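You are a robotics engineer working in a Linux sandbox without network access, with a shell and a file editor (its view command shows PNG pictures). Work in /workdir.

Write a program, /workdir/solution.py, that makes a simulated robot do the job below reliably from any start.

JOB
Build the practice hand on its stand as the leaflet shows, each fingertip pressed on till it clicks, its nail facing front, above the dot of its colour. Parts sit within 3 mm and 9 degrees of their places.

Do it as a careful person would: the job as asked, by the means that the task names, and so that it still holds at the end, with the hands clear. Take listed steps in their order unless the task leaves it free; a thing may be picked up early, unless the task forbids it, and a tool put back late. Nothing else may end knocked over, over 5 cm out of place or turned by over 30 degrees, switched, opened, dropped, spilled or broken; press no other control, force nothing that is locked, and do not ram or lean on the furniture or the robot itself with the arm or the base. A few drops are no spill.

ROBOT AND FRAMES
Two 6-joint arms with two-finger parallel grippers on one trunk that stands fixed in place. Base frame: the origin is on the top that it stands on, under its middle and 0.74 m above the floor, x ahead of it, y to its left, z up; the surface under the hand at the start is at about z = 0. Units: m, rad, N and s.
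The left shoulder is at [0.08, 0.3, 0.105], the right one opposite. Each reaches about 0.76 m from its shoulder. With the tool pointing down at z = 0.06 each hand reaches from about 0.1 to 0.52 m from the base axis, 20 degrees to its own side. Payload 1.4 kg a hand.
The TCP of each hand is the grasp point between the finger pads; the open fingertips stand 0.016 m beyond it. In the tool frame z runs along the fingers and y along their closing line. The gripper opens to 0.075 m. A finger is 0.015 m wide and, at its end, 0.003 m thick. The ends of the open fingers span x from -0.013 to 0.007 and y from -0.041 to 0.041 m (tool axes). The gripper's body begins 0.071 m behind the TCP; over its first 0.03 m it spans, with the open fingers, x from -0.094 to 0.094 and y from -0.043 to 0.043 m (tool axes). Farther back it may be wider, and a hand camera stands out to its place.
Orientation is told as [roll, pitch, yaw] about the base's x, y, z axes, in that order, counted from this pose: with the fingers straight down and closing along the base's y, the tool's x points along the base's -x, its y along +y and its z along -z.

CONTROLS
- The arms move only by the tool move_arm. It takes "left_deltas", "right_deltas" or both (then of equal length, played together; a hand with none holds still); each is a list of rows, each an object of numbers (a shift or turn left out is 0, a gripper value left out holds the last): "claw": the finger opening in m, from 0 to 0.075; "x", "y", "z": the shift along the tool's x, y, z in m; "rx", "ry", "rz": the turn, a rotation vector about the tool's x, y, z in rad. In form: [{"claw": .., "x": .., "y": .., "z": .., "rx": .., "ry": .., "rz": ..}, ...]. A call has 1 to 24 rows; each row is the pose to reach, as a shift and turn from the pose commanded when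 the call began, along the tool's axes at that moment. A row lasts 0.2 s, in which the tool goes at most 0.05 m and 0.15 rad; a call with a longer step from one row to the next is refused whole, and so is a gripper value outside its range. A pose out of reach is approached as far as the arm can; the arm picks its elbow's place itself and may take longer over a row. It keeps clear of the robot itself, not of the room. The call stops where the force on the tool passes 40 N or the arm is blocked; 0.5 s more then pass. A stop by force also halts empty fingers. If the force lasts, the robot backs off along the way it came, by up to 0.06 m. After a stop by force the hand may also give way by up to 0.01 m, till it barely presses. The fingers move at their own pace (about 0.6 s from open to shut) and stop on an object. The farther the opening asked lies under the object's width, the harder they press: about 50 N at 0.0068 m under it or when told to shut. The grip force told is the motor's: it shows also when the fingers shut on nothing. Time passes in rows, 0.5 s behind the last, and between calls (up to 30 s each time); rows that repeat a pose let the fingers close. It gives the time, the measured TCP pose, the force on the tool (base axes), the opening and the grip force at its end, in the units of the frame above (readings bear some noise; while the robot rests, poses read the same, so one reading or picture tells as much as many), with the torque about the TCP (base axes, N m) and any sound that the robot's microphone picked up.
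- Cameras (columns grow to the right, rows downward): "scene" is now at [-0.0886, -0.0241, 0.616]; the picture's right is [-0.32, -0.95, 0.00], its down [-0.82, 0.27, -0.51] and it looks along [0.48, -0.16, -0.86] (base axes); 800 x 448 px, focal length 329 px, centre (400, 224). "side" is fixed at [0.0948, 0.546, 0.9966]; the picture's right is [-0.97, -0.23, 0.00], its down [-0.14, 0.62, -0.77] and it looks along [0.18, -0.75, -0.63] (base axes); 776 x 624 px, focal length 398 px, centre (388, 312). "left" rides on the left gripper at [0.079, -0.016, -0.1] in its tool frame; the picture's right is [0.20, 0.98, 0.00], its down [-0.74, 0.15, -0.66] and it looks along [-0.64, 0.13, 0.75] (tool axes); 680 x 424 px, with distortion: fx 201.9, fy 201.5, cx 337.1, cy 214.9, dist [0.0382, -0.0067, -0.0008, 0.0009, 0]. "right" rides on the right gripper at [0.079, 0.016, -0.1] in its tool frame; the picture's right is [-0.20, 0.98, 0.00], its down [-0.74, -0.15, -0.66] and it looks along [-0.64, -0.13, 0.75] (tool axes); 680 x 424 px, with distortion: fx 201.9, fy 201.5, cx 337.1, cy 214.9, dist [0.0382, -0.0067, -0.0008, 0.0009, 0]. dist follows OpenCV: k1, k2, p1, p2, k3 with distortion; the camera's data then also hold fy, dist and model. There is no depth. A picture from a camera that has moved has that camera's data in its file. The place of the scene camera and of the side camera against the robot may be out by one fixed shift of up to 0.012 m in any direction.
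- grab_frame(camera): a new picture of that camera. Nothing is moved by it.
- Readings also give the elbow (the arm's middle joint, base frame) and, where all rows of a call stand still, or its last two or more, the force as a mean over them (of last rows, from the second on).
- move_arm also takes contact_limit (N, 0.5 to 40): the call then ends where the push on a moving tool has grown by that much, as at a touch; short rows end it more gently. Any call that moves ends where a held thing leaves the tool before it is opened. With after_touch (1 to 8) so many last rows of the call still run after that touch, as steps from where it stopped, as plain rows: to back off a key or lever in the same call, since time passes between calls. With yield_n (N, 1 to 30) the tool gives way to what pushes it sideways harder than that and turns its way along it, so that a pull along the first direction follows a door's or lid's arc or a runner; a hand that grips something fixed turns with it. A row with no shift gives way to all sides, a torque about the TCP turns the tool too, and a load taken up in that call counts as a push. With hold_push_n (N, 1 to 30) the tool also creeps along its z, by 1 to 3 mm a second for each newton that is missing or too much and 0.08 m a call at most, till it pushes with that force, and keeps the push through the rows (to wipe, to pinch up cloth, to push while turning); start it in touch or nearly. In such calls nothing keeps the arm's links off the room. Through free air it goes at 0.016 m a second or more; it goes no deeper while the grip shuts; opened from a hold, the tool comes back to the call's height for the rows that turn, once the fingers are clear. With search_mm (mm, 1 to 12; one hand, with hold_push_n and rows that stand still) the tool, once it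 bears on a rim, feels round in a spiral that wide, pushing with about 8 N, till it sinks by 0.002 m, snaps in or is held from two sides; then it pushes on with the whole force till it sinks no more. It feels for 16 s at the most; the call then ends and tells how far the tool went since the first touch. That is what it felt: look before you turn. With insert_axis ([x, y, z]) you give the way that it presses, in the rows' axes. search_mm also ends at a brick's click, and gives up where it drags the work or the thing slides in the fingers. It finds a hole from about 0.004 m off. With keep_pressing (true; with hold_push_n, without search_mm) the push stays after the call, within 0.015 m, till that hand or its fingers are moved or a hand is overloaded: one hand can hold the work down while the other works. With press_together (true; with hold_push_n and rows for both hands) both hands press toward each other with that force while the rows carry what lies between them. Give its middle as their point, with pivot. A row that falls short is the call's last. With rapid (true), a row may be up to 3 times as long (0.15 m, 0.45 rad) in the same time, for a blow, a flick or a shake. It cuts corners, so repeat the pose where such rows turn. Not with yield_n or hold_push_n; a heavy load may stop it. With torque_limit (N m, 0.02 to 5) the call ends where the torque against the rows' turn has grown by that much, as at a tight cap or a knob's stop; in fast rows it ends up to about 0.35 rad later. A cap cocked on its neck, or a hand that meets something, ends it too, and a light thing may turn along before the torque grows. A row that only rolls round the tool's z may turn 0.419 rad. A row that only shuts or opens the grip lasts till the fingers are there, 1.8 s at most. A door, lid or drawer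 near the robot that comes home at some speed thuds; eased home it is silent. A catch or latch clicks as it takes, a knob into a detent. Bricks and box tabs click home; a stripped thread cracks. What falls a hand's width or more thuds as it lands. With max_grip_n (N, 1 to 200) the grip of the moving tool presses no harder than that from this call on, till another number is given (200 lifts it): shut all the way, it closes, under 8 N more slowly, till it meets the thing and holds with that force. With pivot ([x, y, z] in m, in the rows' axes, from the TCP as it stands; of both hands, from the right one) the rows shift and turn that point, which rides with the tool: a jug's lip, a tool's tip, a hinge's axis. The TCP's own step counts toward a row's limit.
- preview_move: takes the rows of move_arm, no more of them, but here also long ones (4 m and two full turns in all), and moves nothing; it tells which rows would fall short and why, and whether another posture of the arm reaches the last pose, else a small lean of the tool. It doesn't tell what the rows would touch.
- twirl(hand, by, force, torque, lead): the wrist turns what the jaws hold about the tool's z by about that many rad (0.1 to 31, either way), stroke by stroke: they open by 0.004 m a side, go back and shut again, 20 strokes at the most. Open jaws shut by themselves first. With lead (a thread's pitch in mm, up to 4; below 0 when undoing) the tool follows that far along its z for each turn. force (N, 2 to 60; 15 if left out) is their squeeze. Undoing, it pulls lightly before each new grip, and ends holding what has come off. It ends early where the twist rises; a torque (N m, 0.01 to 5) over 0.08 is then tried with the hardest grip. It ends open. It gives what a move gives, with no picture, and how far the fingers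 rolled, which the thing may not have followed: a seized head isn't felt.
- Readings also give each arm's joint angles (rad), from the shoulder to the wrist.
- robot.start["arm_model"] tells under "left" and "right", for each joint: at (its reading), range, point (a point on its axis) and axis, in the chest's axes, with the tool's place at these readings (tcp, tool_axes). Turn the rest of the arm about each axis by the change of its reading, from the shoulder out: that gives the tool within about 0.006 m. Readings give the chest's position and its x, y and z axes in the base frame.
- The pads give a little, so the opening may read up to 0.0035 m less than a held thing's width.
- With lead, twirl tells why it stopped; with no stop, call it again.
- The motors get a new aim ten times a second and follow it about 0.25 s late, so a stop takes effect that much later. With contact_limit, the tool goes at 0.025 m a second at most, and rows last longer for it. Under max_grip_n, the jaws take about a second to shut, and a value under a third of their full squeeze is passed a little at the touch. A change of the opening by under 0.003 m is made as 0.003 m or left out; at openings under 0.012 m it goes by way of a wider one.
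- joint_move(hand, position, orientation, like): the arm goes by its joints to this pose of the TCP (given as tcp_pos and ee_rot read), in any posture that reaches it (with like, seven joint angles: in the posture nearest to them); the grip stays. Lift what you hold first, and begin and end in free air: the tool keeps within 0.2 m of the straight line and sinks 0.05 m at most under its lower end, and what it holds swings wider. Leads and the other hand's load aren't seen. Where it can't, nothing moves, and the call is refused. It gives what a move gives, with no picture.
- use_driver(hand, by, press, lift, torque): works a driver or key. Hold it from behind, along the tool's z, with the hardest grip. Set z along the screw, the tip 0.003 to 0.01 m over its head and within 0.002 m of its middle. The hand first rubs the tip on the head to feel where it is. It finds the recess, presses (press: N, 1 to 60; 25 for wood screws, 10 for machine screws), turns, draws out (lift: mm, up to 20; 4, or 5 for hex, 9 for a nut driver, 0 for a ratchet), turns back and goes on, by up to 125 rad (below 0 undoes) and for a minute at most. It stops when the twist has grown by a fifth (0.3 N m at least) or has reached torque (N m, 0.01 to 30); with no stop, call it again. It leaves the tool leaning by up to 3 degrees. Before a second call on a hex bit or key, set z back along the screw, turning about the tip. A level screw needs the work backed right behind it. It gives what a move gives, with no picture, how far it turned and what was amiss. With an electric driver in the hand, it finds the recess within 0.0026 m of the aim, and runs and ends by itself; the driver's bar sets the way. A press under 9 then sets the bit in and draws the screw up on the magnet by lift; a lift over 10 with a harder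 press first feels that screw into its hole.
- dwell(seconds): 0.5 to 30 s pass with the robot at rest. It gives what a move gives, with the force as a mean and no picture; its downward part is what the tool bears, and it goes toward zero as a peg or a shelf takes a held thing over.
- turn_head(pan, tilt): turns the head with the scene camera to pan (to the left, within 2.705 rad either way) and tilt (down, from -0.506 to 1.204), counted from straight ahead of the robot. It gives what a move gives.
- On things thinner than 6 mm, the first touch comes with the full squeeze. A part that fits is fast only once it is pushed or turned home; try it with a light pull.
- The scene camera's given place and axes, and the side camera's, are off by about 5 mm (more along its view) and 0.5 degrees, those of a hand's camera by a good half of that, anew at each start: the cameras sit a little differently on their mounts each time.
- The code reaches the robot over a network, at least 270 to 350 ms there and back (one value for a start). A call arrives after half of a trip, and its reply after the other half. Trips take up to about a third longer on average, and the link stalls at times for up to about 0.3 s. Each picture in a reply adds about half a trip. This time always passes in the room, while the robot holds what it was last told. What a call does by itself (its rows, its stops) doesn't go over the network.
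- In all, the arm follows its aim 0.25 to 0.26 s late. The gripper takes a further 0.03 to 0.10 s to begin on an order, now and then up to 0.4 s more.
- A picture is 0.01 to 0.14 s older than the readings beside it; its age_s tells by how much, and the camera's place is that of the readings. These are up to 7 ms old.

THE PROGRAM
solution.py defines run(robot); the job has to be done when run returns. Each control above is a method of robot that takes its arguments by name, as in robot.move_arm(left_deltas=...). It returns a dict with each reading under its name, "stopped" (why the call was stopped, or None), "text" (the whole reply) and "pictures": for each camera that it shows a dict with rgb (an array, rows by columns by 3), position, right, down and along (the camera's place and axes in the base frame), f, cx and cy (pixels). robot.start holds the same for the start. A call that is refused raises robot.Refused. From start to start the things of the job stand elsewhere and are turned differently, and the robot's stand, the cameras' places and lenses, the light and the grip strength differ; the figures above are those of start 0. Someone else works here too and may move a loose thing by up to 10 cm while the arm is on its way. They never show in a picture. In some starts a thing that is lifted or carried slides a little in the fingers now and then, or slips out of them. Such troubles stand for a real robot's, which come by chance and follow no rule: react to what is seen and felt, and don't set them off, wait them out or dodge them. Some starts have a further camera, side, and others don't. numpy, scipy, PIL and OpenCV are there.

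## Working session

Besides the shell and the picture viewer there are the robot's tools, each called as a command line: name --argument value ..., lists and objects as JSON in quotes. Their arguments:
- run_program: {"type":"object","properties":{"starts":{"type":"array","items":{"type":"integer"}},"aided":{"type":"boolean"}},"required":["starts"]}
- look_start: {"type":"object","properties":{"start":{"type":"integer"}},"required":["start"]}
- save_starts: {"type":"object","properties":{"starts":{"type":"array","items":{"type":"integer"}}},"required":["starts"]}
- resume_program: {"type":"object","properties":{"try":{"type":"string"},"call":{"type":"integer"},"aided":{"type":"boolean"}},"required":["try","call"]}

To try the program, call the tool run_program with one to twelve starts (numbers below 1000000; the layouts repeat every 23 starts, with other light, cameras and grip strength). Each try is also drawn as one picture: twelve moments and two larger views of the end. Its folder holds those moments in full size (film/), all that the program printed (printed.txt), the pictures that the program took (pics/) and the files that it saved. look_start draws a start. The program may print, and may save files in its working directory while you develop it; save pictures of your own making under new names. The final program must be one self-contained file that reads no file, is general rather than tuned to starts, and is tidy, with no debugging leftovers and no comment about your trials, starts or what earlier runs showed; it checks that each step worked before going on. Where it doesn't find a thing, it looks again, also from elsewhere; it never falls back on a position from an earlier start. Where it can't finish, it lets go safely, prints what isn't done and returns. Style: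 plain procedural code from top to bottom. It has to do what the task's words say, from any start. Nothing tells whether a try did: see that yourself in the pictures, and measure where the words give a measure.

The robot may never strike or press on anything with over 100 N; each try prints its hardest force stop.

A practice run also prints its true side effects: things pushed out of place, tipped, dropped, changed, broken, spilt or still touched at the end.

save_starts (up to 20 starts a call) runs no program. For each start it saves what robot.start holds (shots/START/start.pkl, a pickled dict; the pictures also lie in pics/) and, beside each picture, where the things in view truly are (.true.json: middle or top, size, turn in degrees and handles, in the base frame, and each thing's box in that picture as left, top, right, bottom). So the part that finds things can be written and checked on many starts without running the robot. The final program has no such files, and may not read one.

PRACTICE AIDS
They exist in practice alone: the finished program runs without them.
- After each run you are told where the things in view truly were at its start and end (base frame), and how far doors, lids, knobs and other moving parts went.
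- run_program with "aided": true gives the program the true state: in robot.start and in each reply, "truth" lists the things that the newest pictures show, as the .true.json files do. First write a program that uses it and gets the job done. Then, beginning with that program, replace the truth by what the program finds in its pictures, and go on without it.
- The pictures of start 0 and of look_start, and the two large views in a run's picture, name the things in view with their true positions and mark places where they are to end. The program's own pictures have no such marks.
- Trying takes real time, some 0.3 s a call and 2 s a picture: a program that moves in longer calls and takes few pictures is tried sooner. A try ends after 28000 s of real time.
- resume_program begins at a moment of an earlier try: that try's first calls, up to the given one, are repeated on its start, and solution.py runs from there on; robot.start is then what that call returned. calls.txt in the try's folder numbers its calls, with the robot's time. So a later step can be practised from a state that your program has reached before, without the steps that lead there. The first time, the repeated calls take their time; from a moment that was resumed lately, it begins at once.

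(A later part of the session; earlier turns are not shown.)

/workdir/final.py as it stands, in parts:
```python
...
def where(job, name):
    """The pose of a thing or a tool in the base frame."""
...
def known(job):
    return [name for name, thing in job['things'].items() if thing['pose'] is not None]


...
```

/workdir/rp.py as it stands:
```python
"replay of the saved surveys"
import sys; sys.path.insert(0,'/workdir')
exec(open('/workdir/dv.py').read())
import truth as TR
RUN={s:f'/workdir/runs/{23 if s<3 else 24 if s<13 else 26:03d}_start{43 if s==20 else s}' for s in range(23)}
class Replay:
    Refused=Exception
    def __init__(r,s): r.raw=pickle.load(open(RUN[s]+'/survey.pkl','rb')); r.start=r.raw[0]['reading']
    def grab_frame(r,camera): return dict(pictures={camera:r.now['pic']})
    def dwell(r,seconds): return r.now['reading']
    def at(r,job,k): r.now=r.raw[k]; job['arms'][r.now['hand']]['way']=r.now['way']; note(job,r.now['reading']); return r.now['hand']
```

```bash
cd /workdir; python3 lg.py 051 | cut -c1-900 | head -70
```

```text
## 051_start166 miss[thumb, pink tip, yellow tip]; ID thumb 4/90; ID yellow tip 4/92; ID None 4; ID pink tip 4/91; wrist R t15 p180 0.5; palm R t15 p180 2.5; thumb R t55 p-135 Nup > L t30 p180 9.5; thumb R t35 p180 1.5 L2 W1; little R t30 p90 0.9; ring R t30 p90 1.4; index R t35 p90 0.8; long R t35 p90 1.9; red R t15 p-0 1.8 e5.3/5.8 snap 18.5N(4,2); blue R t5 p-0 Nup > R t25 p-90 6.4; blue R t25 p-90 3.3 e4.9/5.1 snap 14N(-0,1); teal R t10 p-0 Nup > L t55 p180 6.3; teal L t55 p180 3.3 e5.0/5.2 snap 14N(1,-0); pink R t70 p-90 Nlie > R t55 p-90 10.0; pink R t45 p-90 4.0 L2 e4.6/6.0 snap 17N(-1,1); yellow R t60 p-90 5.2 e4.7/5.1 15.5N(2,-0)
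   ! call 685 move_arm None ["right hand out of reach, approached as far as the arm can: row 1 (row 1: the arm would meet the robot's body; short by 0.007 m and 0.035 rad)"]
   TROUBLE RuntimeError('the move was stopped (it fell short)') work:123>build:96>move_part:83>move_part:82>press:90>press:221>push:163>bear:131>send:60 cpu 114 call 685
   miss[]; miss[]; yellow L t50 p180 5.8 e3.5/3.3 snap 14N(1,0); miss[]; BUILT
   END cpu 129 call 766
## 051_start167 miss[thumb, pink tip]; ID thumb 4/0; ID None 4; ID pink tip 4/91; wrist R t20 p180 0.5; palm L t-5 p-0 psock > R t30 p-0 5.1; palm R t25 p-0 0.7; thumb R t20 p180 0.9; little R t30 p90 1.0; ring R t25 p165 1.4; index R t25 p-0 0.7; long R t30 p-0 1.2; red R t15 p-0 1.4 e4.8/5.2 snap 20N(3,2); blue R t5 p-0 Nup > L t55 p180 9.1; blue L t55 p180 6.1 e4.5/5.1 snap 20N(2,1); teal R t35 p-15 stud > L t60 p180 8.7 5N(1,-0); teal L t60 p180 3.1 e5.5/5.5 snap 20N(2,2); pink R t-80 p90 Nlie > L t60 p-90 13.5; pink L t60 p-90 6.1 e5.2/4.8 snap 18.5N(1,1); yellow R t10 p-0 Nup > L t55 p180 8.7; yellow L t55 p180 5.7 e6.0/5.6 snap 23N(1,1); miss[]; BUILT
   END cpu 138 call 672
## 051_start168 miss[thumb]; ID thumb 4/0; wrist R t40 p180 0.8; palm R t40 p180 Nup > R t5 p-0 9.2; palm R t5 p-0 1.5; thumb R t20 p-0 1.1; little R t30 p-0 0.8; ring R t25 p-0 0.8; index R t25 p-0 0.7; long R t30 p-0 0.9; red R t20 p-0 1.8 L2 e5.5/5.7 snap 20N(4,-0); blue R t25 p-0 1.9 e4.7/4.8 snap 15.5N(-3,-1); teal R t30 p-0 2.2 e5.2/5.4 snap 23N(-1,-0); pink R t30 p-0 2.2 e5.1/4.9 snap 15.5N(-1,-1); yellow R t35 p-0 2.7 e6.2/5.7 snap 14N(-1,-1); miss[]; BUILT
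   END cpu 71 call 569
## 051_start173 miss[thumb]; ID thumb 4/0; wrist R t40 p180 0.7; palm R t50 p180 Nup > R t10 p-0 8.6; palm R t10 p-0 1.1 L2; thumb L t30 p-15 fsock > R t25 p180 5.6 
   ! call 170 move_arm None ["left hand out of reach, approached as far as the arm can: row 4 (row 4: the arm would meet the robot's body; short by 0.008 m and 0.017 rad)"]
   TROUBLE RuntimeError('the move was stopped (it fell short)') work:123>build:96>move_part:83>move_part:74>grasp:57>follow:90>send:60 cpu 40 call 170
   miss[thumb]; miss[thumb]; ID thumb 4/0; thumb L t30 p165 fsock > R t25 p-0 5.6 
   ! call 251 move_arm None ["left hand out of reach, approached as far as the arm can: row 3 (row 3: the arm would meet the robot's body; short by 0.006 m and 0.0 rad)"]
   TROUBLE RuntimeError('the move was stopped (it fell short)') work:123>build:96>move_part:83>move_part:74>grasp:57>follow:90>send:60 cpu 66 call 251
   miss[thumb]; miss[thumb]; ID thumb 4/0; thumb L t30 p-30 fsock > R t25 p180 5.8; thumb R t25 p180 1.1; little R t30 p-0 0.8 L2; ring R t20 p180 0.9; index R t25 p-0 0.7; long R t30 p-0 1.0; red R t20 p-0 2.1 e5.4/5.6 snap 21.5N(2,0); blue R t25 p-0 1.9 e5.5/5.4 snap 17N(-1,-0); teal R t30 p-0 2.2 e5.6/5.7 snap 23N(-1,0); pink R t30 p-0 2.2 e4.0/4.1 snap 14N(-2,1); yellow R t30 p-0 2.7 e4.8/5.2 snap 24.5N(-2,0); miss[]; BUILT
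   END cpu 156 call 752
## 051_start175 miss[wrist, palm, thumb, teal tip]; ID teal tip 4/91; ID palm 4/0; ID wrist 4/0; ID thumb 4/0; wrist R t20 p180 0.5 L4; palm R t20 p-0 Nup > R t15 p180 8.1; palm R t15 p180 0.8; thumb R t-5 p15 3.1; little R t30 p-0 0.9; ring R t25 p-0 1.3; index R t30 p-90 0.7; long R t30 p-0 1.5; red R t-20 p-0 3.8 e4.4/6.6 snap 15.5N(3,-0); blue R t25 p180 5.3 e5.3/4.8 snap 23N(1,-0); teal L t80 p-105 Nlie > L t45 p-90 Nup > R t25 p90 18.6; teal L t40 p-90 Nup > R t25 p90 7.0; teal R t25 p90 2.8 e5.5/5.4 snap 14N(0,-2); pink R t5 p-0 Nup > R t25 p90 6.0; pink R t25 p90 3.0 e5.4/5.6 snap 18.5N(1,-0); yellow R t5 p-0 Nup > R t30 p90 6.1; yellow R t30 p90 3.1 e6.4/6.4 snap 23N(1,-1); miss[]; BUILT
   END cpu 225 call 719
## 051_start179 miss[wrist, palm, thumb, red tip]; ID red tip 4/88; ID thumb 4/0; ID palm 4/0; ID wrist 4/0; wrist R t55 p-0 1.2 
   TROUBLE RuntimeError('the wrist is not where it was') work:123>build:96>move_part:83>move_part:74>grasp:54>come_near:114><lambda>:54>make_sure:21 cpu 41 call 98
   miss[wrist]; miss[wrist]; ID wrist 3/0; wrist R t60 p-0 2.2 
   TROUBLE RuntimeError('the wrist is not where it was') work:123>build:96>move_part:83>move_part:74>grasp:54>come_near:114><lambda>:54>make_sure:21 cpu 51 call 143
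   miss[wrist]; miss[wrist]; ID wrist 4/0; wrist R t55 p180 1.2 
   TROUBLE RuntimeError('the wrist is not where it was') work:123>build:96>move_part:83>move_part:74>grasp:54>come_near:114><lambda>:54>make_sure:21 cpu 63 call 192
   miss[wrist]; miss[wrist]; ID wrist 4/0; wrist R t55 p180 2.2 
   TROUBLE RuntimeError('the wrist is not where it was') work:123>build:96>move_part:83>move_part:74>grasp:54>come_near:114><lambda>:54>make_sure:21 cpu 75 call 241
   miss[wrist]; miss[wrist]; ID wrist 4/0; wrist R t55 p180 3.2 
   TROUBLE RuntimeError('the wrist is not where it was') work:123>build:96>move_part:83>move_part:74>grasp:54>come_near:114><lambda>:54>make_sure:21 cpu 87 call 289
   miss[wrist]; miss[wrist]; ID wrist 4/0; wrist R t55 p180 4.2 
   TROUBLE RuntimeError('the wrist is not where it was') work:123>build:96>move_part:83>move_part:74>grasp:54>come_near:114><lambda>:54>make_sure:21 cpu 99 call 337
   miss[wrist]; miss[wrist]; ID wrist 4/0; wrist R t55 p180 5.2 
   TROUBLE RuntimeError('the wrist is not where it was') work:123>build:96>move_part:83>move_part:74>grasp:54>come_near:114><lambda>:54>make_sure:21 cpu 111 call 386
   miss[wrist]; miss[wrist]; ID wrist 4/0; wrist R t55 p-0 3.2 
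   TROUBLE RuntimeError('the wrist is not where it was') work:123>build:96>move_part:83>move_part:74>grasp:54>come_near:114><lambda>:54>make_sure:21 cpu 123 call 433
   miss[wrist]; miss[wrist]; ID wrist 4/0; wrist R t55 p180 6.2 
   TROUBLE RuntimeError('the wrist is not where it was') work:123>build:96>move_part:83>move_part:74>grasp:54>come_near:114><lambda>:54>make_sure:21 cpu 135 call 483
   miss[wrist]; miss[wrist]; ID wrist 4/0; wrist R t55 p180 7.2 
   TROUBLE RuntimeError('the wrist is not where it was') work:123>build:96>move_part:83>move_part:74>grasp:54>come_near:114><lambda>:54>make_sure:21 cpu 149 call 533
   miss[wrist]; miss[wrist]; ID wrist 4/0; wrist R t55 p180 8.2 
   TROUBLE RuntimeError('the wrist is not where it was') work:123>build:96>move_part:83>move_part:74>grasp:54>come_near:114><lambda>:54>make_sure:21 cpu 161 call 582
   miss[wrist]; miss[wrist]; ID wrist 4/0; wrist R t55 p180 9.2 
   TROUBLE RuntimeError('the wrist is not where it was') work:123>build:96>move_part:83>move_part:74>grasp:54>come_near:114><lambda>:54>make_sure:21 cpu 173 call 630
   miss[wrist]; miss[wrist]; ID wrist 4/0; wrist R t55 p-0 4.2 
   TROUBLE RuntimeError('the wrist is not where it was') work:123>build:96>move_part:83>move_part:74>grasp:54>come_near:114><lambda>:54>make_sure:21 cpu 185 call 678
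   miss[wrist]; miss[wrist]; ID wrist 4/0; wrist R t55 p-0 5.2 
   TROUBLE RuntimeError('the wrist is not where it was') work:123>build:96>move_part:83>move_part:74>grasp:54>come_near:114><lambda>:54>make_sure:21 cpu 200 call 728
   Not done: wrist, palm, thumb, index finger, long finger, ring finger, little finger, red tip, pink tip, yellow tip, teal tip, blue tip.
   END cpu 200 call 730
## 051_start180 miss[thumb]; ID thumb 4/0; wrist R t20 p180 0.5 L2; palm R t30 p180 0.7; thumb R t20 p-0 1.4; little R t30 p90 0.9; ring R t30 p-0 1.1; index R t35 p90 0.8; long R t35 p15 1.8; red R t5 p-0 Nup > L t45 p180 6.0; red L t45 p180 3.0 e4.3/5.1 snap 14N(4,-1); blue R t5 p90 Nup > R t30 p180 5.3; blue R t30 p180 2.3 e5.9/5.7 snap 21.5N(-1,2); teal R t5 p-0 Nup > R t40 p-90 6.5; teal R t40 p-90 3.5 e5.4/5.4 snap 17N(-0,0); pink R t5 p-0 Nup > R t45 p-90 6.9; pink R t45 p-90 3.9 e5.0/5.2 snap 18.5N(2,1); yellow R t5 p-0 Nup > R t50 p-90 6.7; yellow R t50 p-90 3.7 e4.6/5.1 snap 17N(0,0); miss[]; BUILT
   END cpu 90 call 661
## 051_start182 miss[thumb]; ID thumb 4/0; wrist R t35 p180 0.6 L4 W1; palm R t40 p180 0.8; thumb R t-50 p-165 5.7; little R t30 p-0 0.8; ring R t25 p-0 1.0; index R t25 p-0 0.7; long R t30 p-0 1.0; red R t10 p180 2.4 e4.2/5.5 snap 20N(1,3); blue R t20 p180 2.1 e4.8/4.7 snap 17N(-0,-0); teal L t55 p90 4.8 e5.7/5.1 snap 21.5N(-2,-2); pink R t5 p-90 Nup > R t30 p180 5.2; pink R t30 p180 2.3 e5.2/5.1 snap 18.5N(2,-1); yellow R t30 p180 2.8 e4.1/4.2 snap 14N(1,-1); miss[]; BUILT
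   END cpu 84 call 566
```

```bash
cd /workdir && export OMP_NUM_THREADS=1 OPENBLAS_NUM_THREADS=1; head -30 runs/051_start179/log.txt | cut -c1-220; cat t52.py; cat rs.py; ls runs/051_start179 | head -50
```

```text
CHECK missing ['wrist', 'palm', 'thumb', 'red tip'] cpu 13 call 36
IDENT red tip [ 0.2   -0.043  0.022] 4 tilt 88 cpu 21 call 48
IDENT thumb [ 0.322 -0.07   0.026] 4 tilt 0 cpu 27 call 63
IDENT palm [ 0.562 -0.477  0.056] 4 tilt 0 cpu 34 call 81
IDENT wrist [ 0.635 -0.413  0.049] 4 tilt 0 cpu 39 call 95
PLAN wrist R t55 p-0 SEAT 1.2 cpu 40 call 95
  look 1 <lambda>? leae 16 palh 14 wri 17 pal 23 
   search wrist False
TROUBLE RuntimeError('the wrist is not where it was') work:123>build:96>move_part:83>move_part:74>grasp:54>come_near:114><lambda>:54>make_sure:21 cpu 41 call 98
CHECK missing ['wrist'] cpu 43 call 131
CHECK missing ['wrist'] cpu 45 call 131
IDENT wrist [ 0.636 -0.413  0.05 ] 3 tilt 0 cpu 49 call 140
PLAN wrist R t60 p-0 SEAT 2.2 cpu 51 call 140
  look 2 <lambda>? leae 14 palh 27 wri 11 pal 0 
   search wrist False
TROUBLE RuntimeError('the wrist is not where it was') work:123>build:96>move_part:83>move_part:74>grasp:54>come_near:114><lambda>:54>make_sure:21 cpu 51 call 143
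CHECK missing ['wrist'] cpu 53 call 175
CHECK missing ['wrist'] cpu 56 call 175
IDENT wrist [ 0.636 -0.414  0.044] 4 tilt 0 cpu 61 call 189
PLAN wrist R t55 p180 SEAT 1.2 cpu 62 call 189
  look 3 <lambda>? leae 11 palh 28 wri 17 pal 1 
   search wrist False
TROUBLE RuntimeError('the wrist is not where it was') work:123>build:96>move_part:83>move_part:74>grasp:54>come_near:114><lambda>:54>make_sure:21 cpu 63 call 192
CHECK missing ['wrist'] cpu 65 call 224
CHECK missing ['wrist'] cpu 67 call 224
IDENT wrist [ 0.638 -0.415  0.048] 4 tilt 0 cpu 72 call 238
PLAN wrist R t55 p180 SEAT 2.2 cpu 74 call 238
  look 4 <lambda>? leae 12 palh 9 wri 20 pal 57 
   search wrist False
TROUBLE RuntimeError('the wrist is not where it was') work:123>build:96>move_part:83>move_part:74>grasp:54>come_near:114><lambda>:54>make_sure:21 cpu 75 call 241
exec(open('/workdir/rs.py').read())
def mm(v): return " ".join("%.1f"%(x*1e3) for x in v)
run=sys.argv[1]; ims=[]
for n in sys.argv[2:]:
    job,h,sh=load_view(run,int(n)); v=view_of(job,sh); placed=scene_in_camera(job,h); order=known(job); L={}
    for nm in order:
        l=trace(v,placed,order.index(nm),1.2)
        if l: l['weight']=nearest_steps(l,np.zeros(len(l['uv'])),1.2)[1]; L[nm]=l
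    ims.append(draw(v,L,1.4,None,n))
    print(n,'tool',where(job,h)[:3,3],'stand',where(job,'stand')[:3,3],'palm',mm(offset(where(job,'stand')@SEATS['wrist'][1]@SEATS['palm'][1],where(job,'palm'))) if 'palm' in known(job) else '', 'misread',misreading(job['arms'][h]).round(3))
tile(ims,2,'v/a.png')
"shots from a run's pics"
exec(open('/workdir/t16.py').read().split("if __name__")[0])
def shots_of(run,lo,hi,job):
    grabs=[int(l.split()[0]) for l in open(f'runs/{run}/calls.txt') if 'grab_frame' in l]
    files=sorted(glob.glob(f'runs/{run}/pics/*.png')); files=[f for f in files if not os.path.basename(f).startswith('000')]
    assert len(files)==len(grabs),(len(files),len(grabs))
    out=[]
    for c,f in zip(grabs,files):
        if lo<=c<=hi:
            p=json.load(open(f[:-3]+'json')); p['rgb']=cv2.imread(f)[:,:,::-1].copy(); h=f.split('_')[-1][:-4]
            read=backward(FOOT[h],camera_as_told(p)@inverse(MOUNT[h]))
            out.append(dict(hand=h,picture=p,stance=dict(read=read,sag=sag(read),way=np.zeros(6),gap=job['arms'][h]['gap'])))
    return out
def show(job,shots,path,n=3,z=1,crop=None):
    ims=[]
    for v in revisit(job,shots):
        fork=dict(job,**deepcopy({k:job[k] for k in('arms','things','cov')})); fit_view(fork,v); ims.append(draw(v,v['lines'],z,crop,' '.join('%s %.0f'%(k[:3],100*l['support']) for k,l in v['lines'].items() if k in PLATES)))
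    tile(ims,n,path)
def load_view(run,n,key='state'):
    d=pickle.load(open(f'runs/{run}/views/{n:03d}.pkl','rb')); job=d[key]; p=dict(d['pic'],rgb=cv2.imdecode(d['pic']['rgb'],1))
    return job,d['hand'],dict(hand=d['hand'],picture=p,stance=stance(job,d['hand']))
def last_view(run): return max(int(os.path.basename(f)[:3]) for f in glob.glob(f'runs/{run}/views/*.pkl'))
def last_cp(run,k=-1): return pickle.load(open(sorted(glob.glob(f'runs/{run}/cp_*.pkl'),key=lambda f:int(f.split('cp_')[1][:-4]))[k],'rb'))
def why(job,hand,q,balls=None):
    "what limits the room at q"
    gap=job['arms'][hand]['gap'] if balls is None else balls; load=load_of(job,hand); balls=np.vstack([gripper_balls(hand,gap),load])
    obs=surroundings(job,hand); foot=foot_of(job,hand); q=q[None]
    names=['room']*len(job['room'])+[n for n in known(job) if not rides_on(job,n,hand)]
    links,placed=arm_balls(foot,q),balls_at(forward(foot,q),balls); out={'robot':round(room_in_robot(hand,q-misreading(job['arms'][hand]),gap,load)[0]*1e3,1)}
    for n,o in zip(names,obs):
        for t,b in(('grip',placed),('link',links)):
            c=clearance([o],b)[0]
            if c<.03: out[n+'/'+t]=min(out.get(n+'/'+t,99),round(c*1e3,1))
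    for t,b in(('grip',placed),('link',links)):
        c=(b[...,2]-b[...,3]-sample(job['clutter'],b[...,:2]/CELL+50)).min()
        if c<.03: out['clutter/'+t]=round(c*1e3,1)
    return round(room_for(job,hand,q,gap,load,obs)[0]*1e3,1),q[0].round(2),{k:float(v) for k,v in out.items()}
def cmap(job,path):
    im=cv2.resize((job['clutter']/.2*255).astype(np.uint8),None,fx=8,fy=8,interpolation=cv2.INTER_NEAREST); im=cv2.cvtColor(im,cv2.COLOR_GRAY2BGR)
    for n in known(job):
        p=carry(where(job,n),SHAPES[n]['hull'])[:,:2]/CELL*8+404
        cv2.polylines(im,[cv2.convexHull(p.astype(np.int32))],True,(0,255,0) if n in PLATES else (0,160,255),1)
    for f in (*FOOT.values(),np.eye(4)): cv2.circle(im,tuple((f[:2,3]/CELL*8+404).astype(int)),20,(255,0,0),1)
    im=im[::-1,300:]
    if path: cv2.imwrite(path,im)
    return im
calls.txt
cp_101.pkl
cp_140.pkl
cp_145.pkl
cp_189.pkl
cp_194.pkl
cp_238.pkl
cp_243.pkl
cp_286.pkl
cp_291.pkl
cp_334.pkl
cp_339.pkl
cp_383.pkl
cp_388.pkl
cp_431.pkl
cp_435.pkl
cp_480.pkl
cp_486.pkl
cp_530.pkl
cp_535.pkl
cp_579.pkl
cp_584.pkl
cp_6.pkl
cp_627.pkl
cp_632.pkl
cp_675.pkl
cp_681.pkl
cp_725.pkl
cp_95.pkl
film
film.png
log.txt
pics
printed.txt
solution.py
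survey1.pkl
survey10.pkl
survey11.pkl
survey12.pkl
survey13.pkl
survey14.pkl
survey2.pkl
survey3.pkl
survey4.pkl
survey5.pkl
survey6.pkl
survey7.pkl
survey8.pkl
survey9.pkl
views
```

```bash
cd /workdir && cat src/f_track.py src/e_shapes.py
```

```text
# ---------------------------------------------------------------- what is known, and how well

OFFSETS, FOOTING, MOUNTING, DRIFT = (slice(k, k + 6) for k in range(0, 24, 6))
ARM_DOUBT = np.array([12, 6, 10, 25, 28, 36, 6, 3, 2, 3, 3, 0, 2.5, 1.5, 4, 3, 3, 3, 0.8, 0.7, 0.7, 1.5, 1.5, 1.5]) * 0.001
EDGE_BIAS = 0.25
IN_SOCKET = doubt(0.3, 1.5, tilt=0.9, height=0.25)


def new_job(robot):
    job = dict(robot=robot, arms={}, things={}, room=[], clutter=np.zeros((1, 1), np.float32), random=np.random.default_rng(0), clicks=0,
               placed=set(), done=set(), surveys=0, tried=[])
    for k, hand in enumerate(HANDS):
        job['arms'][hand] = dict(at=slice(24 * k, 24 * k + 24), fix=np.zeros(24), way=np.zeros(6), lag=np.array([-PLAY, PLAY]),
                                 effort=np.zeros(6), aim=None, aim_known=False, last_look=None, tints=[], holds=None, refused=[])
    for k, name in enumerate(SHAPES):
        job['things'][name] = dict(at=slice(48 + 6 * k, 54 + 6 * k), on=None, pose=None)
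    job['cov'] = np.diag(np.r_[ARM_DOUBT, ARM_DOUBT, np.zeros(6 * len(SHAPES))] ** 2)
    note(job, robot.start)
    return job


def note(job, reading):
    job['reading'] = reading
    job['clicks'] += any(line.startswith('heard') and ('snap' in line or 'click' in line) for line in reading['text'].split('\n'))
    for hand, arm in job['arms'].items():
        arm['read'] = backward(FOOT[hand], read_tool(reading, hand))
        arm['sag'] = sag(arm['read'], arm['effort'])
        arm['gap'] = reading[hand + '_finger_gap']


def foot_of(job, hand):
    return nudged(FOOT[hand], FOOT_LEAN + job['arms'][hand]['fix'][FOOTING])


def misreading(arm):
    return arm['fix'][OFFSETS] + arm['fix'][DRIFT]


def joints_of(job, hand):
    """The angles at which the links truly stand."""
    arm = job['arms'][hand]
    return arm['read'] + arm['sag'] - BACKLASH * arm['way'] + misreading(arm)


def mount_of(job, hand):
    return nudged(MOUNT[hand], job['arms'][hand]['fix'][MOUNTING])


def where(job, name):
    """The pose of a thing or a tool in the base frame."""
    if name is None:
        return np.eye(4)
    if name in HANDS:
        return forward(foot_of(job, name), joints_of(job, name))
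    return where(job, job['things'][name]['on']) @ job['things'][name]['pose']


def camera_of(job, hand):
    return where(job, hand) @ mount_of(job, hand)


def slopes_of(job, name, T):
    """How pose T, which rides on a thing or a tool, is nudged by each of the unknowns."""
    slopes = np.zeros((6, len(job['cov'])))
    if name in HANDS:
        foot, own = foot_of(job, name), slopes[:, job['arms'][name]['at']]
        own[:, OFFSETS] = own[:, DRIFT] = joint_slopes(foot, joints_of(job, name), T)
        own[:, FOOTING] = swing(foot, T)
    elif name is not None:
        slopes = slopes_of(job, job['things'][name]['on'], T)
        slopes[:, job['things'][name]['at']] = swing(where(job, name), T)
    return slopes


def slopes_in_camera(job, hand, name):
    T = where(job, name)
    slopes = slopes_of(job, name, T) - slopes_of(job, hand, T)
    slopes[:, job['arms'][hand]['at']][:, MOUNTING] -= swing(camera_of(job, hand), T)
    return slopes


def put(job, name, on, T, spread):
    """Take a thing to be at T on another one (None: in the base frame), whatever was known of it before."""
    thing = job['things'][name]
    thing.update(on=on, pose=T, seat=T, play=spread)
    job['cov'][thing['at']] = job['cov'][:, thing['at']] = 0
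    loosen(job, name, spread)


def forget(job, name):
    put(job, name, None, None, np.zeros(6))


def loosen(job, name, spread):
    at = job['things'][name]['at']
    job['cov'][at, at] += np.diag(spread ** 2)


def fade(job, at, kept, spread):
    """Keep only a share of what is known of some unknowns; the rest of their spread comes anew."""
    job['cov'][at] *= kept
    job['cov'][:, at] *= kept
    job['cov'][at, at] += np.diag((1 - kept ** 2) * spread ** 2)


def shake(job, name, kept=0.8):
    """A touch may have moved a part within the play of its socket, and also all that it stands on."""
    while name in SEATS and job['things'][name]['seat'] is not None:
        thing = job['things'][name]
        thing['pose'] = nudged(thing['seat'], kept * offset(thing['seat'], thing['pose']))
        fade(job, thing['at'], kept, thing['play'])
        name = thing['on']
    if name in PLATES:
        loosen(job, name, doubt(0.3, 0.2, 0, 0))


def hand_over(job, name, on):
    """From now on the thing rides on another one, or on a tool; it stays where it is."""
    thing, T = job['things'][name], where(job, name)
    change = np.eye(len(job['cov']))
    change[thing['at']] = slopes_of(job, name, T) - slopes_of(job, on, T)
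    job['cov'] = change @ job['cov'] @ change.T
    thing.update(on=on, pose=inverse(where(job, on)) @ T, seat=None)


def known(job):
    return [name for name, thing in job['things'].items() if thing['pose'] is not None]


def is_loose(job, name):
    return name in SEATS and name in known(job) and job['things'][name]['on'] is None


def snapshot(job):
    return {hand: job['arms'][hand]['fix'] for hand in HANDS}, {name: job['things'][name]['pose'] for name in known(job)}


def restore(job, saved, change):
    for hand, fix in saved[0].items():
        job['arms'][hand]['fix'] = fix + change[job['arms'][hand]['at']]
    for name, T in saved[1].items():
        job['things'][name]['pose'] = nudged(T, change[job['things'][name]['at']])


def scene_in_camera(job, hand):
    """The known things, then the hand's own gripper, each with its pose in the camera's frame."""
    tool = inverse(mount_of(job, hand))
    world = tool @ inverse(where(job, hand))
    jaws = [(JAWS[side], tool @ shift(0, side * job['arms'][hand]['gap'] / 2, 0)) for side in (-1, 1)]
    return [(SHAPES[name], world @ where(job, name)) for name in known(job)] + jaws + [(GRIPPER, tool)]


def nearest_steps(line, expected, width):
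    """Of each outline point's colour steps the one that suits best near the expected place, and its weight."""
    weight = line['suit'] * np.exp(-0.5 * ((line['steps'] - expected[:, None]) / width) ** 2)
    best = weight.argmax(1)[:, None]
    return np.take_along_axis(line['steps'], best, 1)[:, 0], np.take_along_axis(weight, best, 1)[:, 0]


def trace(view, placed, k, width):
    """The outline of placed shape k with the colour steps found near it; None if too little of it shows."""
    shape, T = placed[k]
    size = shape['radius'] / max(norm(carry(T, shape['centre'])), 0.05) * view['f'][0]
    line = outline(view, placed, k, np.clip(size / 14, 1.2, 5) * (1.5 if width > 2 else 1))
    if len(line['uv']) < 8:
        return None
    line['steps'], line['suit'] = edge_profiles(view, line, int(2 * width + 2))
    line['slopes'] = pixel_slopes(view, T, line)
    return line


def backing(view, placed, k):
    """How many points of a placed shape's outline a view shows, and how many of them it bears out."""
    line = trace(view, placed, k, 1.2)
    return (0, 0) if line is None else (len(line['uv']), nearest_steps(line, np.zeros(len(line['uv'])), 1.2)[1].sum())


def share_of(counts):
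    return counts[..., 1] / (counts[..., 0] + 10)


def fit_round(job, view, slopes, widths, change):
    """One round of matching outlines to a picture: the new change of the unknowns, its gain and the outlines."""
    placed, order = scene_in_camera(job, view['hand']), known(job)
    lines = {name: trace(view, placed, order.index(name), width) for name, width in widths.items()}
    lines = {name: line for name, line in lines.items() if line is not None}
    if not lines:
        return change, 0 * job['cov'], lines
    A = np.vstack([slopes[name] for name in lines])
    spread, better = job['cov'] @ A.T, change
    for _ in range(3):
        firmness, pull = np.zeros((len(A), len(A))), np.zeros(len(A))
        for k, (name, line) in enumerate(lines.items()):
            J, at = line['slopes'], slice(6 * k, 6 * k + 6)
            step, weight = nearest_steps(line, J @ slopes[name] @ (better - change), widths[name])
            line['weight'], line['support'] = weight, weight.mean()
            weight = weight * ramp(weight.mean(), 0.12, 0.3) / widths[name] ** 2
            unbiased = weight[:, None] * (J - weight @ J / (weight.sum() + EDGE_BIAS ** -2))
            H = unbiased.T @ J
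            blur = np.linalg.inv(np.eye(6) + H @ SHAPES[name]['blur'])
            firmness[at, at], pull[at] = blur @ H, blur @ unbiased.T @ step
        gain = spread @ np.linalg.inv(np.eye(len(A)) + firmness @ A @ spread)
        better = gain @ (pull + firmness @ A @ change)
    return better, gain @ firmness @ spread.T, lines


def fit_view(job, view, names=None, tries=1):
    """Correct what is known by the outlines in a picture, and note in the view what support they found."""
    hand, order = view['hand'], known(job)
    placed, slopes, spreads = scene_in_camera(job, hand), {}, {}
    for name in order if names is None else names:
        shape, T = placed[order.index(name)]
        points = carry(T, shape['bulk'][::5])
        sharp = 0.12 + 5 * shape['radius'] if names is None and is_loose(job, name) else 0.6
        if norm(points).min() < sharp and (in_picture(view, pixels(view, points)) & (points[:, 2] > 0.02)).any():
            slopes[name] = slopes_in_camera(job, hand, name)
            spread = np.sqrt(np.diag(slopes[name] @ job['cov'] @ slopes[name].T))
            spreads[name] = norm([spread[:3].max(), spread[3:5].max() * shape['radius'], 0.0008]) / max(norm(points).mean(), 0.08) * view['f'][0]
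    saved, results = snapshot(job), []
    rounds = int(np.clip(2.5 + 2 * np.log(max([1, *spreads.values()])), 2, 7))
    for attempt in range(tries):
        change = job['random'].multivariate_normal(np.zeros(len(job['cov'])), job['cov'] * (attempt > 0), method='eigh', check_valid='ignore')
        for k in range(rounds):
            restore(job, saved, change)
            widths = {name: np.clip(1.2 + 1.3 * spread, 0.8, 12) ** (1 - k / (rounds - 1)) * 0.8 ** (k / (rounds - 1)) for name, spread in spreads.items()}
            change, gained, lines = fit_round(job, view, slopes, widths, change)
        results.append((sum(line['weight'].sum() for line in lines.values()), change, gained, lines))
    _, change, gained, lines = max(results, key=lambda result: result[0])
    restore(job, saved, change)
    job['cov'] = job['cov'] - (gained + gained.T) / 2
    view.update(lines=lines, camera=camera_of(job, hand))


def correct(job, slopes, error, noise):
    """Correct what is known by one measurement."""
    gain = job['cov'] @ slopes.T @ np.linalg.inv(slopes @ job['cov'] @ slopes.T + noise)
    restore(job, snapshot(job), gain @ error)
    gained = gain @ slopes @ job['cov']
    job['cov'] = job['cov'] - (gained + gained.T) / 2


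def stance(job, hand):
    return {key: job['arms'][hand][key] for key in ('read', 'sag', 'way', 'gap')}


def take_shot(job, hand):
    """A picture of a hand's camera, taken with the arm at rest, and how the arm stood."""
    for _ in range(3):
        picture = job['robot'].grab_frame(camera=hand)['pictures'][hand]
        if norm(offset(read_tool(job['reading'], hand) @ MOUNT[hand], camera_as_told(picture))[3:]) < 0.006:
            break
        note(job, job['robot'].dwell(seconds=0.5))
    job['arms'][hand]['tints'].append(table_tint(picture))
    return dict(hand=hand, picture=picture, stance=stance(job, hand))


def drift(job):
    """What the readings were last off by holds the less, the farther the arms have gone since."""
    for arm in job['arms'].values():
        kept = np.exp(-0.05 - norm(arm['read'] - arm['last_look']) / 0.4) if arm['last_look'] is not None else 0
        fade(job, slice(arm['at'].start + DRIFT.start, arm['at'].stop), kept, ARM_DOUBT[DRIFT])
        arm.update(fix=np.r_[arm['fix'][:DRIFT.start], kept * arm['fix'][DRIFT]], last_look=arm['read'])


def view_of(job, shot):
    drift(job)
    hand = shot['hand']
    return dict(prepare(shot['picture'], np.median(job['arms'][hand]['tints'], 0)), hand=hand, shot=shot, camera=camera_of(job, hand))


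def revisit(job, shots):
    """Go through earlier pictures, each with its arm as it stood then."""
    now = {hand: stance(job, hand) for hand in HANDS}
    try:
        for shot in shots:
            job['arms'][shot['hand']].update(shot['stance'])
            yield view_of(job, shot)
    finally:
        for hand in HANDS:
            job['arms'][hand].update(now[hand])


def look(job, hand, names=None, tries=1):
    view = view_of(job, take_shot(job, hand))
    fit_view(job, view, names, tries)
    return view


def support(view, name):
    """The share of a thing's outline that a view bore out; 1 if too little of it shows to tell."""
    line = view['lines'].get(name)
    return 1.0 if line is None or len(line['uv']) < 25 else line['weight'].mean()


def fork_of(job):
    return dict(job, **deepcopy({key: job[key] for key in ('arms', 'things', 'cov')}))


def try_guesses(job, shots, guesses, spread, colour=None):
    """Fit each guess (name, what it rides on, pose) to the pictures; gives the shares of outline borne out, and the poses."""
    forks = [fork_of(job) for _ in guesses]
    for fork, guess in zip(forks, guesses):
        put(fork, *guess, spread)
    for _ in range(2):
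        counts = np.zeros((len(forks), 2))
        for view in revisit(job, shots):
            for fork, (name, _, _), count in zip(forks, guesses, counts):
                fork['arms'][view['hand']].update(stance(job, view['hand']))
                drift(fork)
                fit_view(fork, view, [name])
                for line in view['lines'].values():
                    weight = line['weight'] if colour is None else line['weight'][line['inner'] == colour]
                    count += len(weight), weight.sum()
    return share_of(counts), [fork['things'][name]['pose'] for fork, (name, _, _) in zip(forks, guesses)]


def find_roll(job, shots, name):
    """A finger is nearly round, so its turn about itself is told by its steel ends alone."""
    thing, angles = job['things'][name], np.arange(-90, 90, 6) * DEG
    shares, _ = try_guesses(job, shots, [(name, thing['on'], thing['pose'] @ spin(EZ, angle)) for angle in angles], doubt(1, 0.2, tilt=2), STEEL)
    shares = ndimage.gaussian_filter1d(shares, 1.2, mode='wrap')
    peak = np.angle(np.exp(2j * angles) @ np.maximum(shares - 0.6 * shares.max() - 0.4 * shares.min(), 0) ** 2) / 2
    thing['pose'] = thing['pose'] @ spin(EZ, peak)


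def stir(job, name, frame, spread):
    """Let a thing have moved, by a spread that is given in the axes of a frame."""
    at, change = job['things'][name]['at'], swing(frame, where(job, name)) * spread
    job['cov'][at, at] += change @ change.T


def search_near(job, view, name, frame, spread, tries=14, least=0):
    """See whether a picture bears a thing out clearly better a little way from where it is taken to be."""
    fork, trial = fork_of(job), dict(view)
    stir(fork, name, frame, spread)
    fit_view(fork, trial, [name], tries)
    if name in trial['lines'] and len(trial['lines'][name]['uv']) > 25:
        before, after = (np.array([len(each['lines'][name]['uv']), each['lines'][name]['weight'].sum()]) for each in (view, trial))
        if share_of(after) > max(least, 1.12 * share_of(before) + 1.1 / np.sqrt(after[0])):
            job['things'][name]['pose'] = fork['things'][name]['pose']
            stir(job, name, frame, spread / 3)
            return True
    return False


# ---------------------------------------------------------------- the things of the job (mm)
# A part's origin lies where it rests on its seat; z is up, -y its front, +x the thumb's side.
# A loft is a stack of rounded rectangles, each given as: z, half length, half width, corner radius, x, y.

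FINGERS = {'thumb': (30, 10.75), 'index finger': (50, 9.0), 'long finger': (62, 9.0), 'ring finger': (50, 9.0), 'little finger': (34, 8.0)}
TIPS = {'red tip': (RED, 9.6), 'pink tip': (PINK, 8.1), 'yellow tip': (YELLOW, 8.1), 'teal tip': (TEAL, 8.1), 'blue tip': (BLUE, 7.67)}
PLATES = {'leaflet': 24, 'stand': 24, 'finger holder': 16, 'palm holder': 20}
HOLDERS = ('finger holder', 'palm holder')
SOCKETS = dict(zip(FINGERS, [(61, 0, 50), (33, 0, 82), (11, 0, 82), (-11, 0, 82), (-33, 0, 82)]))
FINGER_GIRTH = [(0, 0.94), (0.1, 0.975), (0.33, 0.942), (0.58, 0.985), (0.85, 0.9), (1, 0.862)]
OVAL = 0.947
TIP_GIRTH = [(0, 0.978), (6, 0.995), (12, 0.993), (18, 0.935), (23, 0.765), (25.5, 0.52), (26.9, 0.11)]
NAIL = [(9, 3.0, -7.9, 0.55), (11, 5.95, -7.75, 1.9), (18, 7.05, -7.7, 3.05), (26, 6.65, -7.3, 2.65), (32, 4.95, -7.0, 1.25), (35, 2.5, -6.7, 0.2), (36, 0.8, -6.8, 0.2)]
WRIST = [(0, 28.8, 19.65), (1.5, 29.9, 20.45), (10.6, 29.15, 19.8), (22.2, 27.8, 18.85), (32.7, 27.6, 17.8), (42, 27.9, 17.0)]
PALM = [(0, 27.6, 16.9, 0), (5.7, 29.6, 16.75, 0.1), (19.2, 35.5, 16.4, 1.6), (40.4, 41.05, 15.6, 0), (61.7, 45.05, 14.9, 0), (79.8, 45.9, 12.9, 0.1), (82, 43.3, 10.7, 0)]
THUMB_BALL = [(8, 9.4, 9.4, 26.0), (17.3, 17.05, 14.9, 33.9), (32, 17.8, 14.0, 51.2), (42.2, 14.8, 12.6, 57.8), (50, 11.1, 10.9, 61.0)]
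# Pegs: half length, half width, height; the holes for them are a little wider, and both are chamfered.
WRIST_TENON, PALM_TENON, PEG, STUD = (14.95, 9.95, -16), (13.9, 6.95, -20), (5.15, 4.0, -14), (3.85, 2.9, 9)
HOLE_PLAY, HOLE_CHAMFER, PEG_CHAMFER = 0.33, 1.0, 0.7
# A jaw's cross sections: z, x of its back and front edge, thickness at the back and at the front.
JAW = np.array([(-66, -94, 7, 14, 26), (-49, -94, 6, 12, 26.5), (-36, -65, 6, 9, 20), (-27, -50, 6, 7, 15.5), (-9, -27, 6, 4.5, 6.5), (16, -6.5, 5, 2.8, 2.8)])

# Each part's place in the finished hand, in the leaflet's order: what it sits on, and where.
SEATS = {'wrist': ('stand', shift(0, 8 * MM, 0)), 'palm': ('wrist', shift(0, 0, 42 * MM)),
         **{name: ('palm', shift(*np.array(at) * MM)) for name, at in SOCKETS.items()},
         **{tip: (finger, shift(0, 0, FINGERS[finger][0] * MM)) for tip, finger in zip(TIPS, FINGERS)}}
# Where the parts are kept, unless they have been left lying about.
STORES = {'wrist': ('palm holder', shift(0, -55 * MM, 0)), 'palm': ('palm holder', shift(-12.6 * MM, 50 * MM, 4 * MM)),
          **{name: ('finger holder', shift(x * MM, 50 * MM, 2 * MM)) for name, x in zip(FINGERS, (-39, 78, 39, -78, 0))},
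          **{name: ('finger holder', shift(x * MM, -50 * MM, 0)) for name, x in zip(TIPS, (0, 39, -78, 78, -39))}}


def loft(rows, x=0.0, y=0.0, z=0.0):
    return np.array([(*row, 0, 0)[:6] for row in rows], float) + [z, 0, 0, 0, x, y]


def oblong(z, a, b, x=0.0, y=0.0):
    return ring(z, a, b, 0.3, x, y, n=1)


def peg_of(name):
    return STUD if name in TIPS else PEG if name in FINGERS else PALM_TENON if name == 'palm' else WRIST_TENON


def alike(name, T):
    """The poses in which a part looks and fits as it does at T."""
    return [T] if name in TIPS or name == 'palm' else [T, T @ spin(EZ, np.pi)]


def peg(size, z=0.0):
    a, b, height = size
    c = np.sign(height) * PEG_CHAMFER
    return STEEL, loft(sorted([(0, a, b, 1.0), (height - c, a, b, 1.0), (height, a - abs(c), b - abs(c), 0.4)]), z=z)


def hole(size, around, x, y, z):
    play = 2 * HOLE_PLAY if around == GREY else HOLE_PLAY
    a, b, facing = size[0] + play, size[1] + play, 1 if size[2] < 0 else -1
    return [(HOLE, around, oblong(z - facing * HOLE_CHAMFER, a, b, x, y)[::facing], 1),
            (HOLE, around, oblong(z, a + HOLE_CHAMFER, b + HOLE_CHAMFER, x, y)[::facing], -1)]


def built(lofts, marks=(), extra=(), facets=6):
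    pieces = [(colour, np.vstack([ring(*row, n=facets if row[3] > 2 else 2) for row in rows[k:k + 2]]))
              for colour, rows in lofts if colour is not None for k in range(len(rows) - 1)]
    shape = solid(pieces + list(extra), marks)
    shape['lofts'] = [rows * MM for _, rows in lofts]
    for key, points in (('hull', shape['bulk']), ('coloured', np.vstack([points for colour, points in pieces + list(extra) if colour != STEEL]))):
        shape[key] = points[ConvexHull(points).vertices]
    shape['blur'] = np.diag(np.r_[[0.12 * MM] * 3, [0.15 * MM / shape['radius']] * 3] ** 2)
    return shape


def stand_shape():
    marks = hole(WRIST_TENON, PURPLE, 0, 8, 0) + [(WHITE, PURPLE, oblong(0, 71.1, 12.1, 0, -36), 0)]
    marks += [(colour, WHITE, ring(0, 8.5, 8.5, 8.5, x, -36), 0) for (colour, _), (x, _, _) in zip(TIPS.values(), SOCKETS.values())]
    return built([(PURPLE, loft([(-22, 75, 55, 12.2), (-1, 75, 55, 12.2), (0, 74, 54, 11.2)]))], marks)


def on_leaflet(points):
    """Points of the sheet (x, height) on its leaning board; its drawing of the stand's dots lies where the stand has them."""
    return np.c_[points[:, 0], 0.528 * points[:, 1] - 0.040, points[:, 1]]


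def leaflet_shape():
    marks = [(colour, WHITE, on_leaflet(ring(0, 8, 7, 7, x, 7)), 0) for (colour, _), x in zip(TIPS.values(), (57, 32, 12, -8.5, -29))]
    marks += [(PURPLE, WHITE, on_leaflet(ring(0, 68.5, 44.5, 9, 1.5, 37.5)), 0)]
    drawn_stand = np.array([(-45, -9), (29, -16), (45, 2), (45, 9), (-27, 16), (-45, 0)])
    marks += [(PURPLE, WHITE, on_leaflet((size * drawn_stand + at) * MM), 0)
              for size, *at in ((1, -275, 149), (1.08, -175.5, 126.5), (0.84, -73.5, 122), (0.85, -149, 4), (0.6, -274.5, -1.5))]
    shape = built([(WHITE, loft([(-24, 210, 97, 1, -123, 44.4), (241, 210, 3, 1, -123, 90.4)]))], marks)
    return dict(shape, blur=np.diag(doubt(2, 1) ** 2))


def holder_shape(name):
    kept = {part: T[:2, 3] / MM for part, (on, T) in STORES.items() if on == name}
    pins = [(GREY, loft([(0, 2.6, 1.8, 0.5), (7, 2.6, 1.8, 0.5)], *at)) for part, at in kept.items() if part in TIPS]
    holes = [mark for part, at in kept.items() if part not in TIPS for mark in hole(peg_of(part), GREY, *at, 0)]
    return built([(GREY, loft([(0.8 - PLATES[name], 100, 120, 10), (0, 100, 120, 10)]))] + pins, holes)


def wrist_shape():
    return built([(SKIN, loft([(z, a, b, b * 0.999) for z, a, b in WRIST])), peg(WRIST_TENON)], hole(PALM_TENON, SKIN, 0, 0, 42))


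def palm_shape():
    lofts = [(SKIN, loft([(z, a, b, b * 0.985, x) for z, a, b, x in rows])) for rows in (PALM, THUMB_BALL)]
    return built(lofts + [peg(PALM_TENON)], [mark for at in SOCKETS.values() for mark in hole(PEG, SKIN, *at)])


def finger_shape(length, girth):
    body = loft([(t * length, girth * s, girth * s * OVAL, girth * s * OVAL) for t, s in FINGER_GIRTH])
    return built([(SKIN, body), peg(PEG), peg(STUD, length)], facets=5)


def tip_shape(colour, girth):
    body = loft([(z, 8 * s, 8 * s * OVAL, 8 * s * OVAL) for z, s in TIP_GIRTH]) * np.r_[1, [girth / 8] * 5]
    t = np.array([-1, -1, -0.67, -0.33, 0, 0.33, 0.67, 1, 1])
    back = np.r_[0.6, np.zeros(7), 0.6]
    nail = np.vstack([np.c_[t * w * girth / 8, (y + curl * t * t + back) * girth / 8, z + 0 * t] for z, w, y, curl in NAIL]) * MM
    nail_room = loft([(z, w, 0.45 * w, 0.45 * w, 0, y + 0.45 * w) for z, w, y, _ in NAIL]) * np.r_[1, [girth / 8] * 5]
    return built([(SKIN, body), (None, nail_room)], hole(STUD, SKIN, 0, 0, 0), [(colour, nail)], facets=5)


def jaw_shape(side):
    rims = [np.array([(back, 0, z), (front, 0, z), (back, thin, z), (front, thick, z)]) * [MM, side * MM, MM] for z, back, front, thin, thick in JAW]
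    return solid([(DARK, np.vstack(rims[k:k + 2])) for k in range(len(rims) - 1)])


SHAPES = {'leaflet': leaflet_shape(), 'stand': stand_shape(), 'finger holder': holder_shape('finger holder'), 'palm holder': holder_shape('palm holder'),
          'wrist': wrist_shape(), 'palm': palm_shape(), **{name: finger_shape(*size) for name, size in FINGERS.items()},
          **{name: tip_shape(*look) for name, look in TIPS.items()}}
JAWS = {side: jaw_shape(side) for side in (-1, 1)}
GRIPPER = solid([(DARK, np.array([(x, y, z) for x in (-94, 9) for y in (-65, 65) for z in (-61, -200)]) * MM)])
```

```bash
cd /workdir && export OMP_NUM_THREADS=1 OPENBLAS_NUM_THREADS=1; cat t16.py | head -40; cat > t58.py <<'E'
exec(open('/workdir/rs.py').read())
job,more=pickle.load(open('runs/051_start179/cp_95.pkl','rb'))
for n in known(job):
    T=where(job,n); print(n,T[:3,3],round(np.degrees(np.arctan2(T[1,0],T[0,0]))))
for h in HANDS: print(h,job['arms'][h]['fix']*1e3)
E
python3 t58.py; python3 t52.py 051_start179 1 2 3 4
```

```text
exec(open('/workdir/rp.py').read())
ORDER=['wrist','palm','thumb','little finger','ring finger','index finger','long finger','red tip','blue tip','teal tip','pink tip','yellow tip']
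def stand_at(job,h,q): job['arms'][h].update(read=q-misreading(job['arms'][h]),sag=0*q,way=0*q)
def desc(G): return 't%.0f p%.0f'%(np.degrees(np.arctan2((-G[2,0]),-G[2,2])),np.degrees(np.arctan2(-G[0,1],G[1,1])))
def pdesc(p): return 'stud' if p['final'] and p['cost'] else 'SEAT' if p['final'] else str(p['on'])[:1]+('sock' if p['socket'] else 'up' if p['seat'][2,2]>.9 else 'lie')
def loaded(s):
    job,shots=pickle.load(open(f'st/{s}b.pkl','rb')); TP=true_poses(TR.things(s))
    job.update(tried=[],placed=set(),done=set())
    for h in HANDS: stand_at(job,h,PARKED[h]); job['arms'][h].setdefault('refused',[])
    for n in STORES:
        if job['things'][n]['pose'] is None and n in TP: put(job,n,None,where(job,'stand')@inverse(TP['stand'])@TP[n],doubt(1,1))
    return job
if __name__=='__main__':
  for s in eval(sys.argv[1]):
    job=loaded(s); out=[]; t00=time.time()
    for n in ORDER:
        t0=time.time(); P=plan_moves(job,n)
        if len(P)!=1 or P[0][2]['total']>3: out.append('   %s%s: '%(n,' (loose %.0f)'%(np.arccos(where(job,n)[2,2])/DEG) if job['things'][n]['on'] is None else '')+(' > '.join(h[0].upper()+' '+desc(g['tool'])+' '+pdesc(p) for h,g,p in P)+' %.1f'%P[0][2]['total'] if P else 'NONE')+' %.0fs'%(time.time()-t0))
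        put(job,n,*SEATS[n],IN_SOCKET)
    print(s,'%.0fs'%(time.time()-t00)); print('\n'.join(out),flush=True)
leaflet [ 0.262 -0.401  0.024] 135
stand [ 0.435 -0.221  0.024] 3
finger holder [ 0.156 -0.093  0.016] 135
palm holder [ 0.587 -0.446  0.02 ] -55
wrist [ 0.643 -0.416  0.036] -55
palm [ 0.565 -0.482  0.039] 126
thumb [ 0.321 -0.069  0.014] -117
index finger [ 0.066 -0.073  0.018] 135
long finger [ 0.093 -0.1    0.018] 135
ring finger [ 0.176 -0.183  0.018] 135
little finger [ 0.121 -0.128  0.018] 135
red tip [ 0.212 -0.041  0.025] -84
pink tip [ 0.164 -0.03   0.016] 135
yellow tip [ 0.246 -0.113  0.016] 136
teal tip [ 0.137 -0.002  0.016] 136
blue tip [ 0.219 -0.085  0.016] 135
left [ 2.953  3.151 -3.053 26.816 29.114 10.345  4.336  0.186 -0.428  1.15   4.374  0.     1.412  0.541  4.673 -1.412 -0.641 -0.786  0.    -0.    -0.    -0.     0.     0.   ]
right [ -8.074  -1.422   5.408  21.02  -21.03  -40.749   1.944  -0.855   0.808   2.651   6.877   0.      1.993   2.815   2.204   2.11    0.674  -0.106  -0.     -0.     -0.      0.      0.     -0.   ]
1 tool [ 0.598 -0.354  0.114] stand [ 0.434 -0.221  0.024] palm 115.5 -276.5 -26.5 -5.8 10.4 2148.2 misread [-0.008 -0.001  0.006  0.021 -0.021 -0.041]
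2 tool [ 0.599 -0.354  0.105] stand [ 0.434 -0.22   0.024] palm 112.5 -278.0 -27.6 -72.6 13.7 2132.9 misread [-0.007 -0.002  0.007  0.022 -0.021 -0.041]
3 tool [ 0.592 -0.348  0.119] stand [ 0.434 -0.221  0.024] palm 111.6 -278.4 -31.1 -33.0 -5.5 2131.7 misread [-0.007 -0.002  0.008  0.022 -0.021 -0.041]
4 tool [ 0.592 -0.347  0.118] stand [ 0.434 -0.22   0.024] palm 113.7 -280.2 -39.3 -5.7 -4.3 2124.4 misread [-0.008 -0.005  0.007  0.021 -0.018 -0.042]
```

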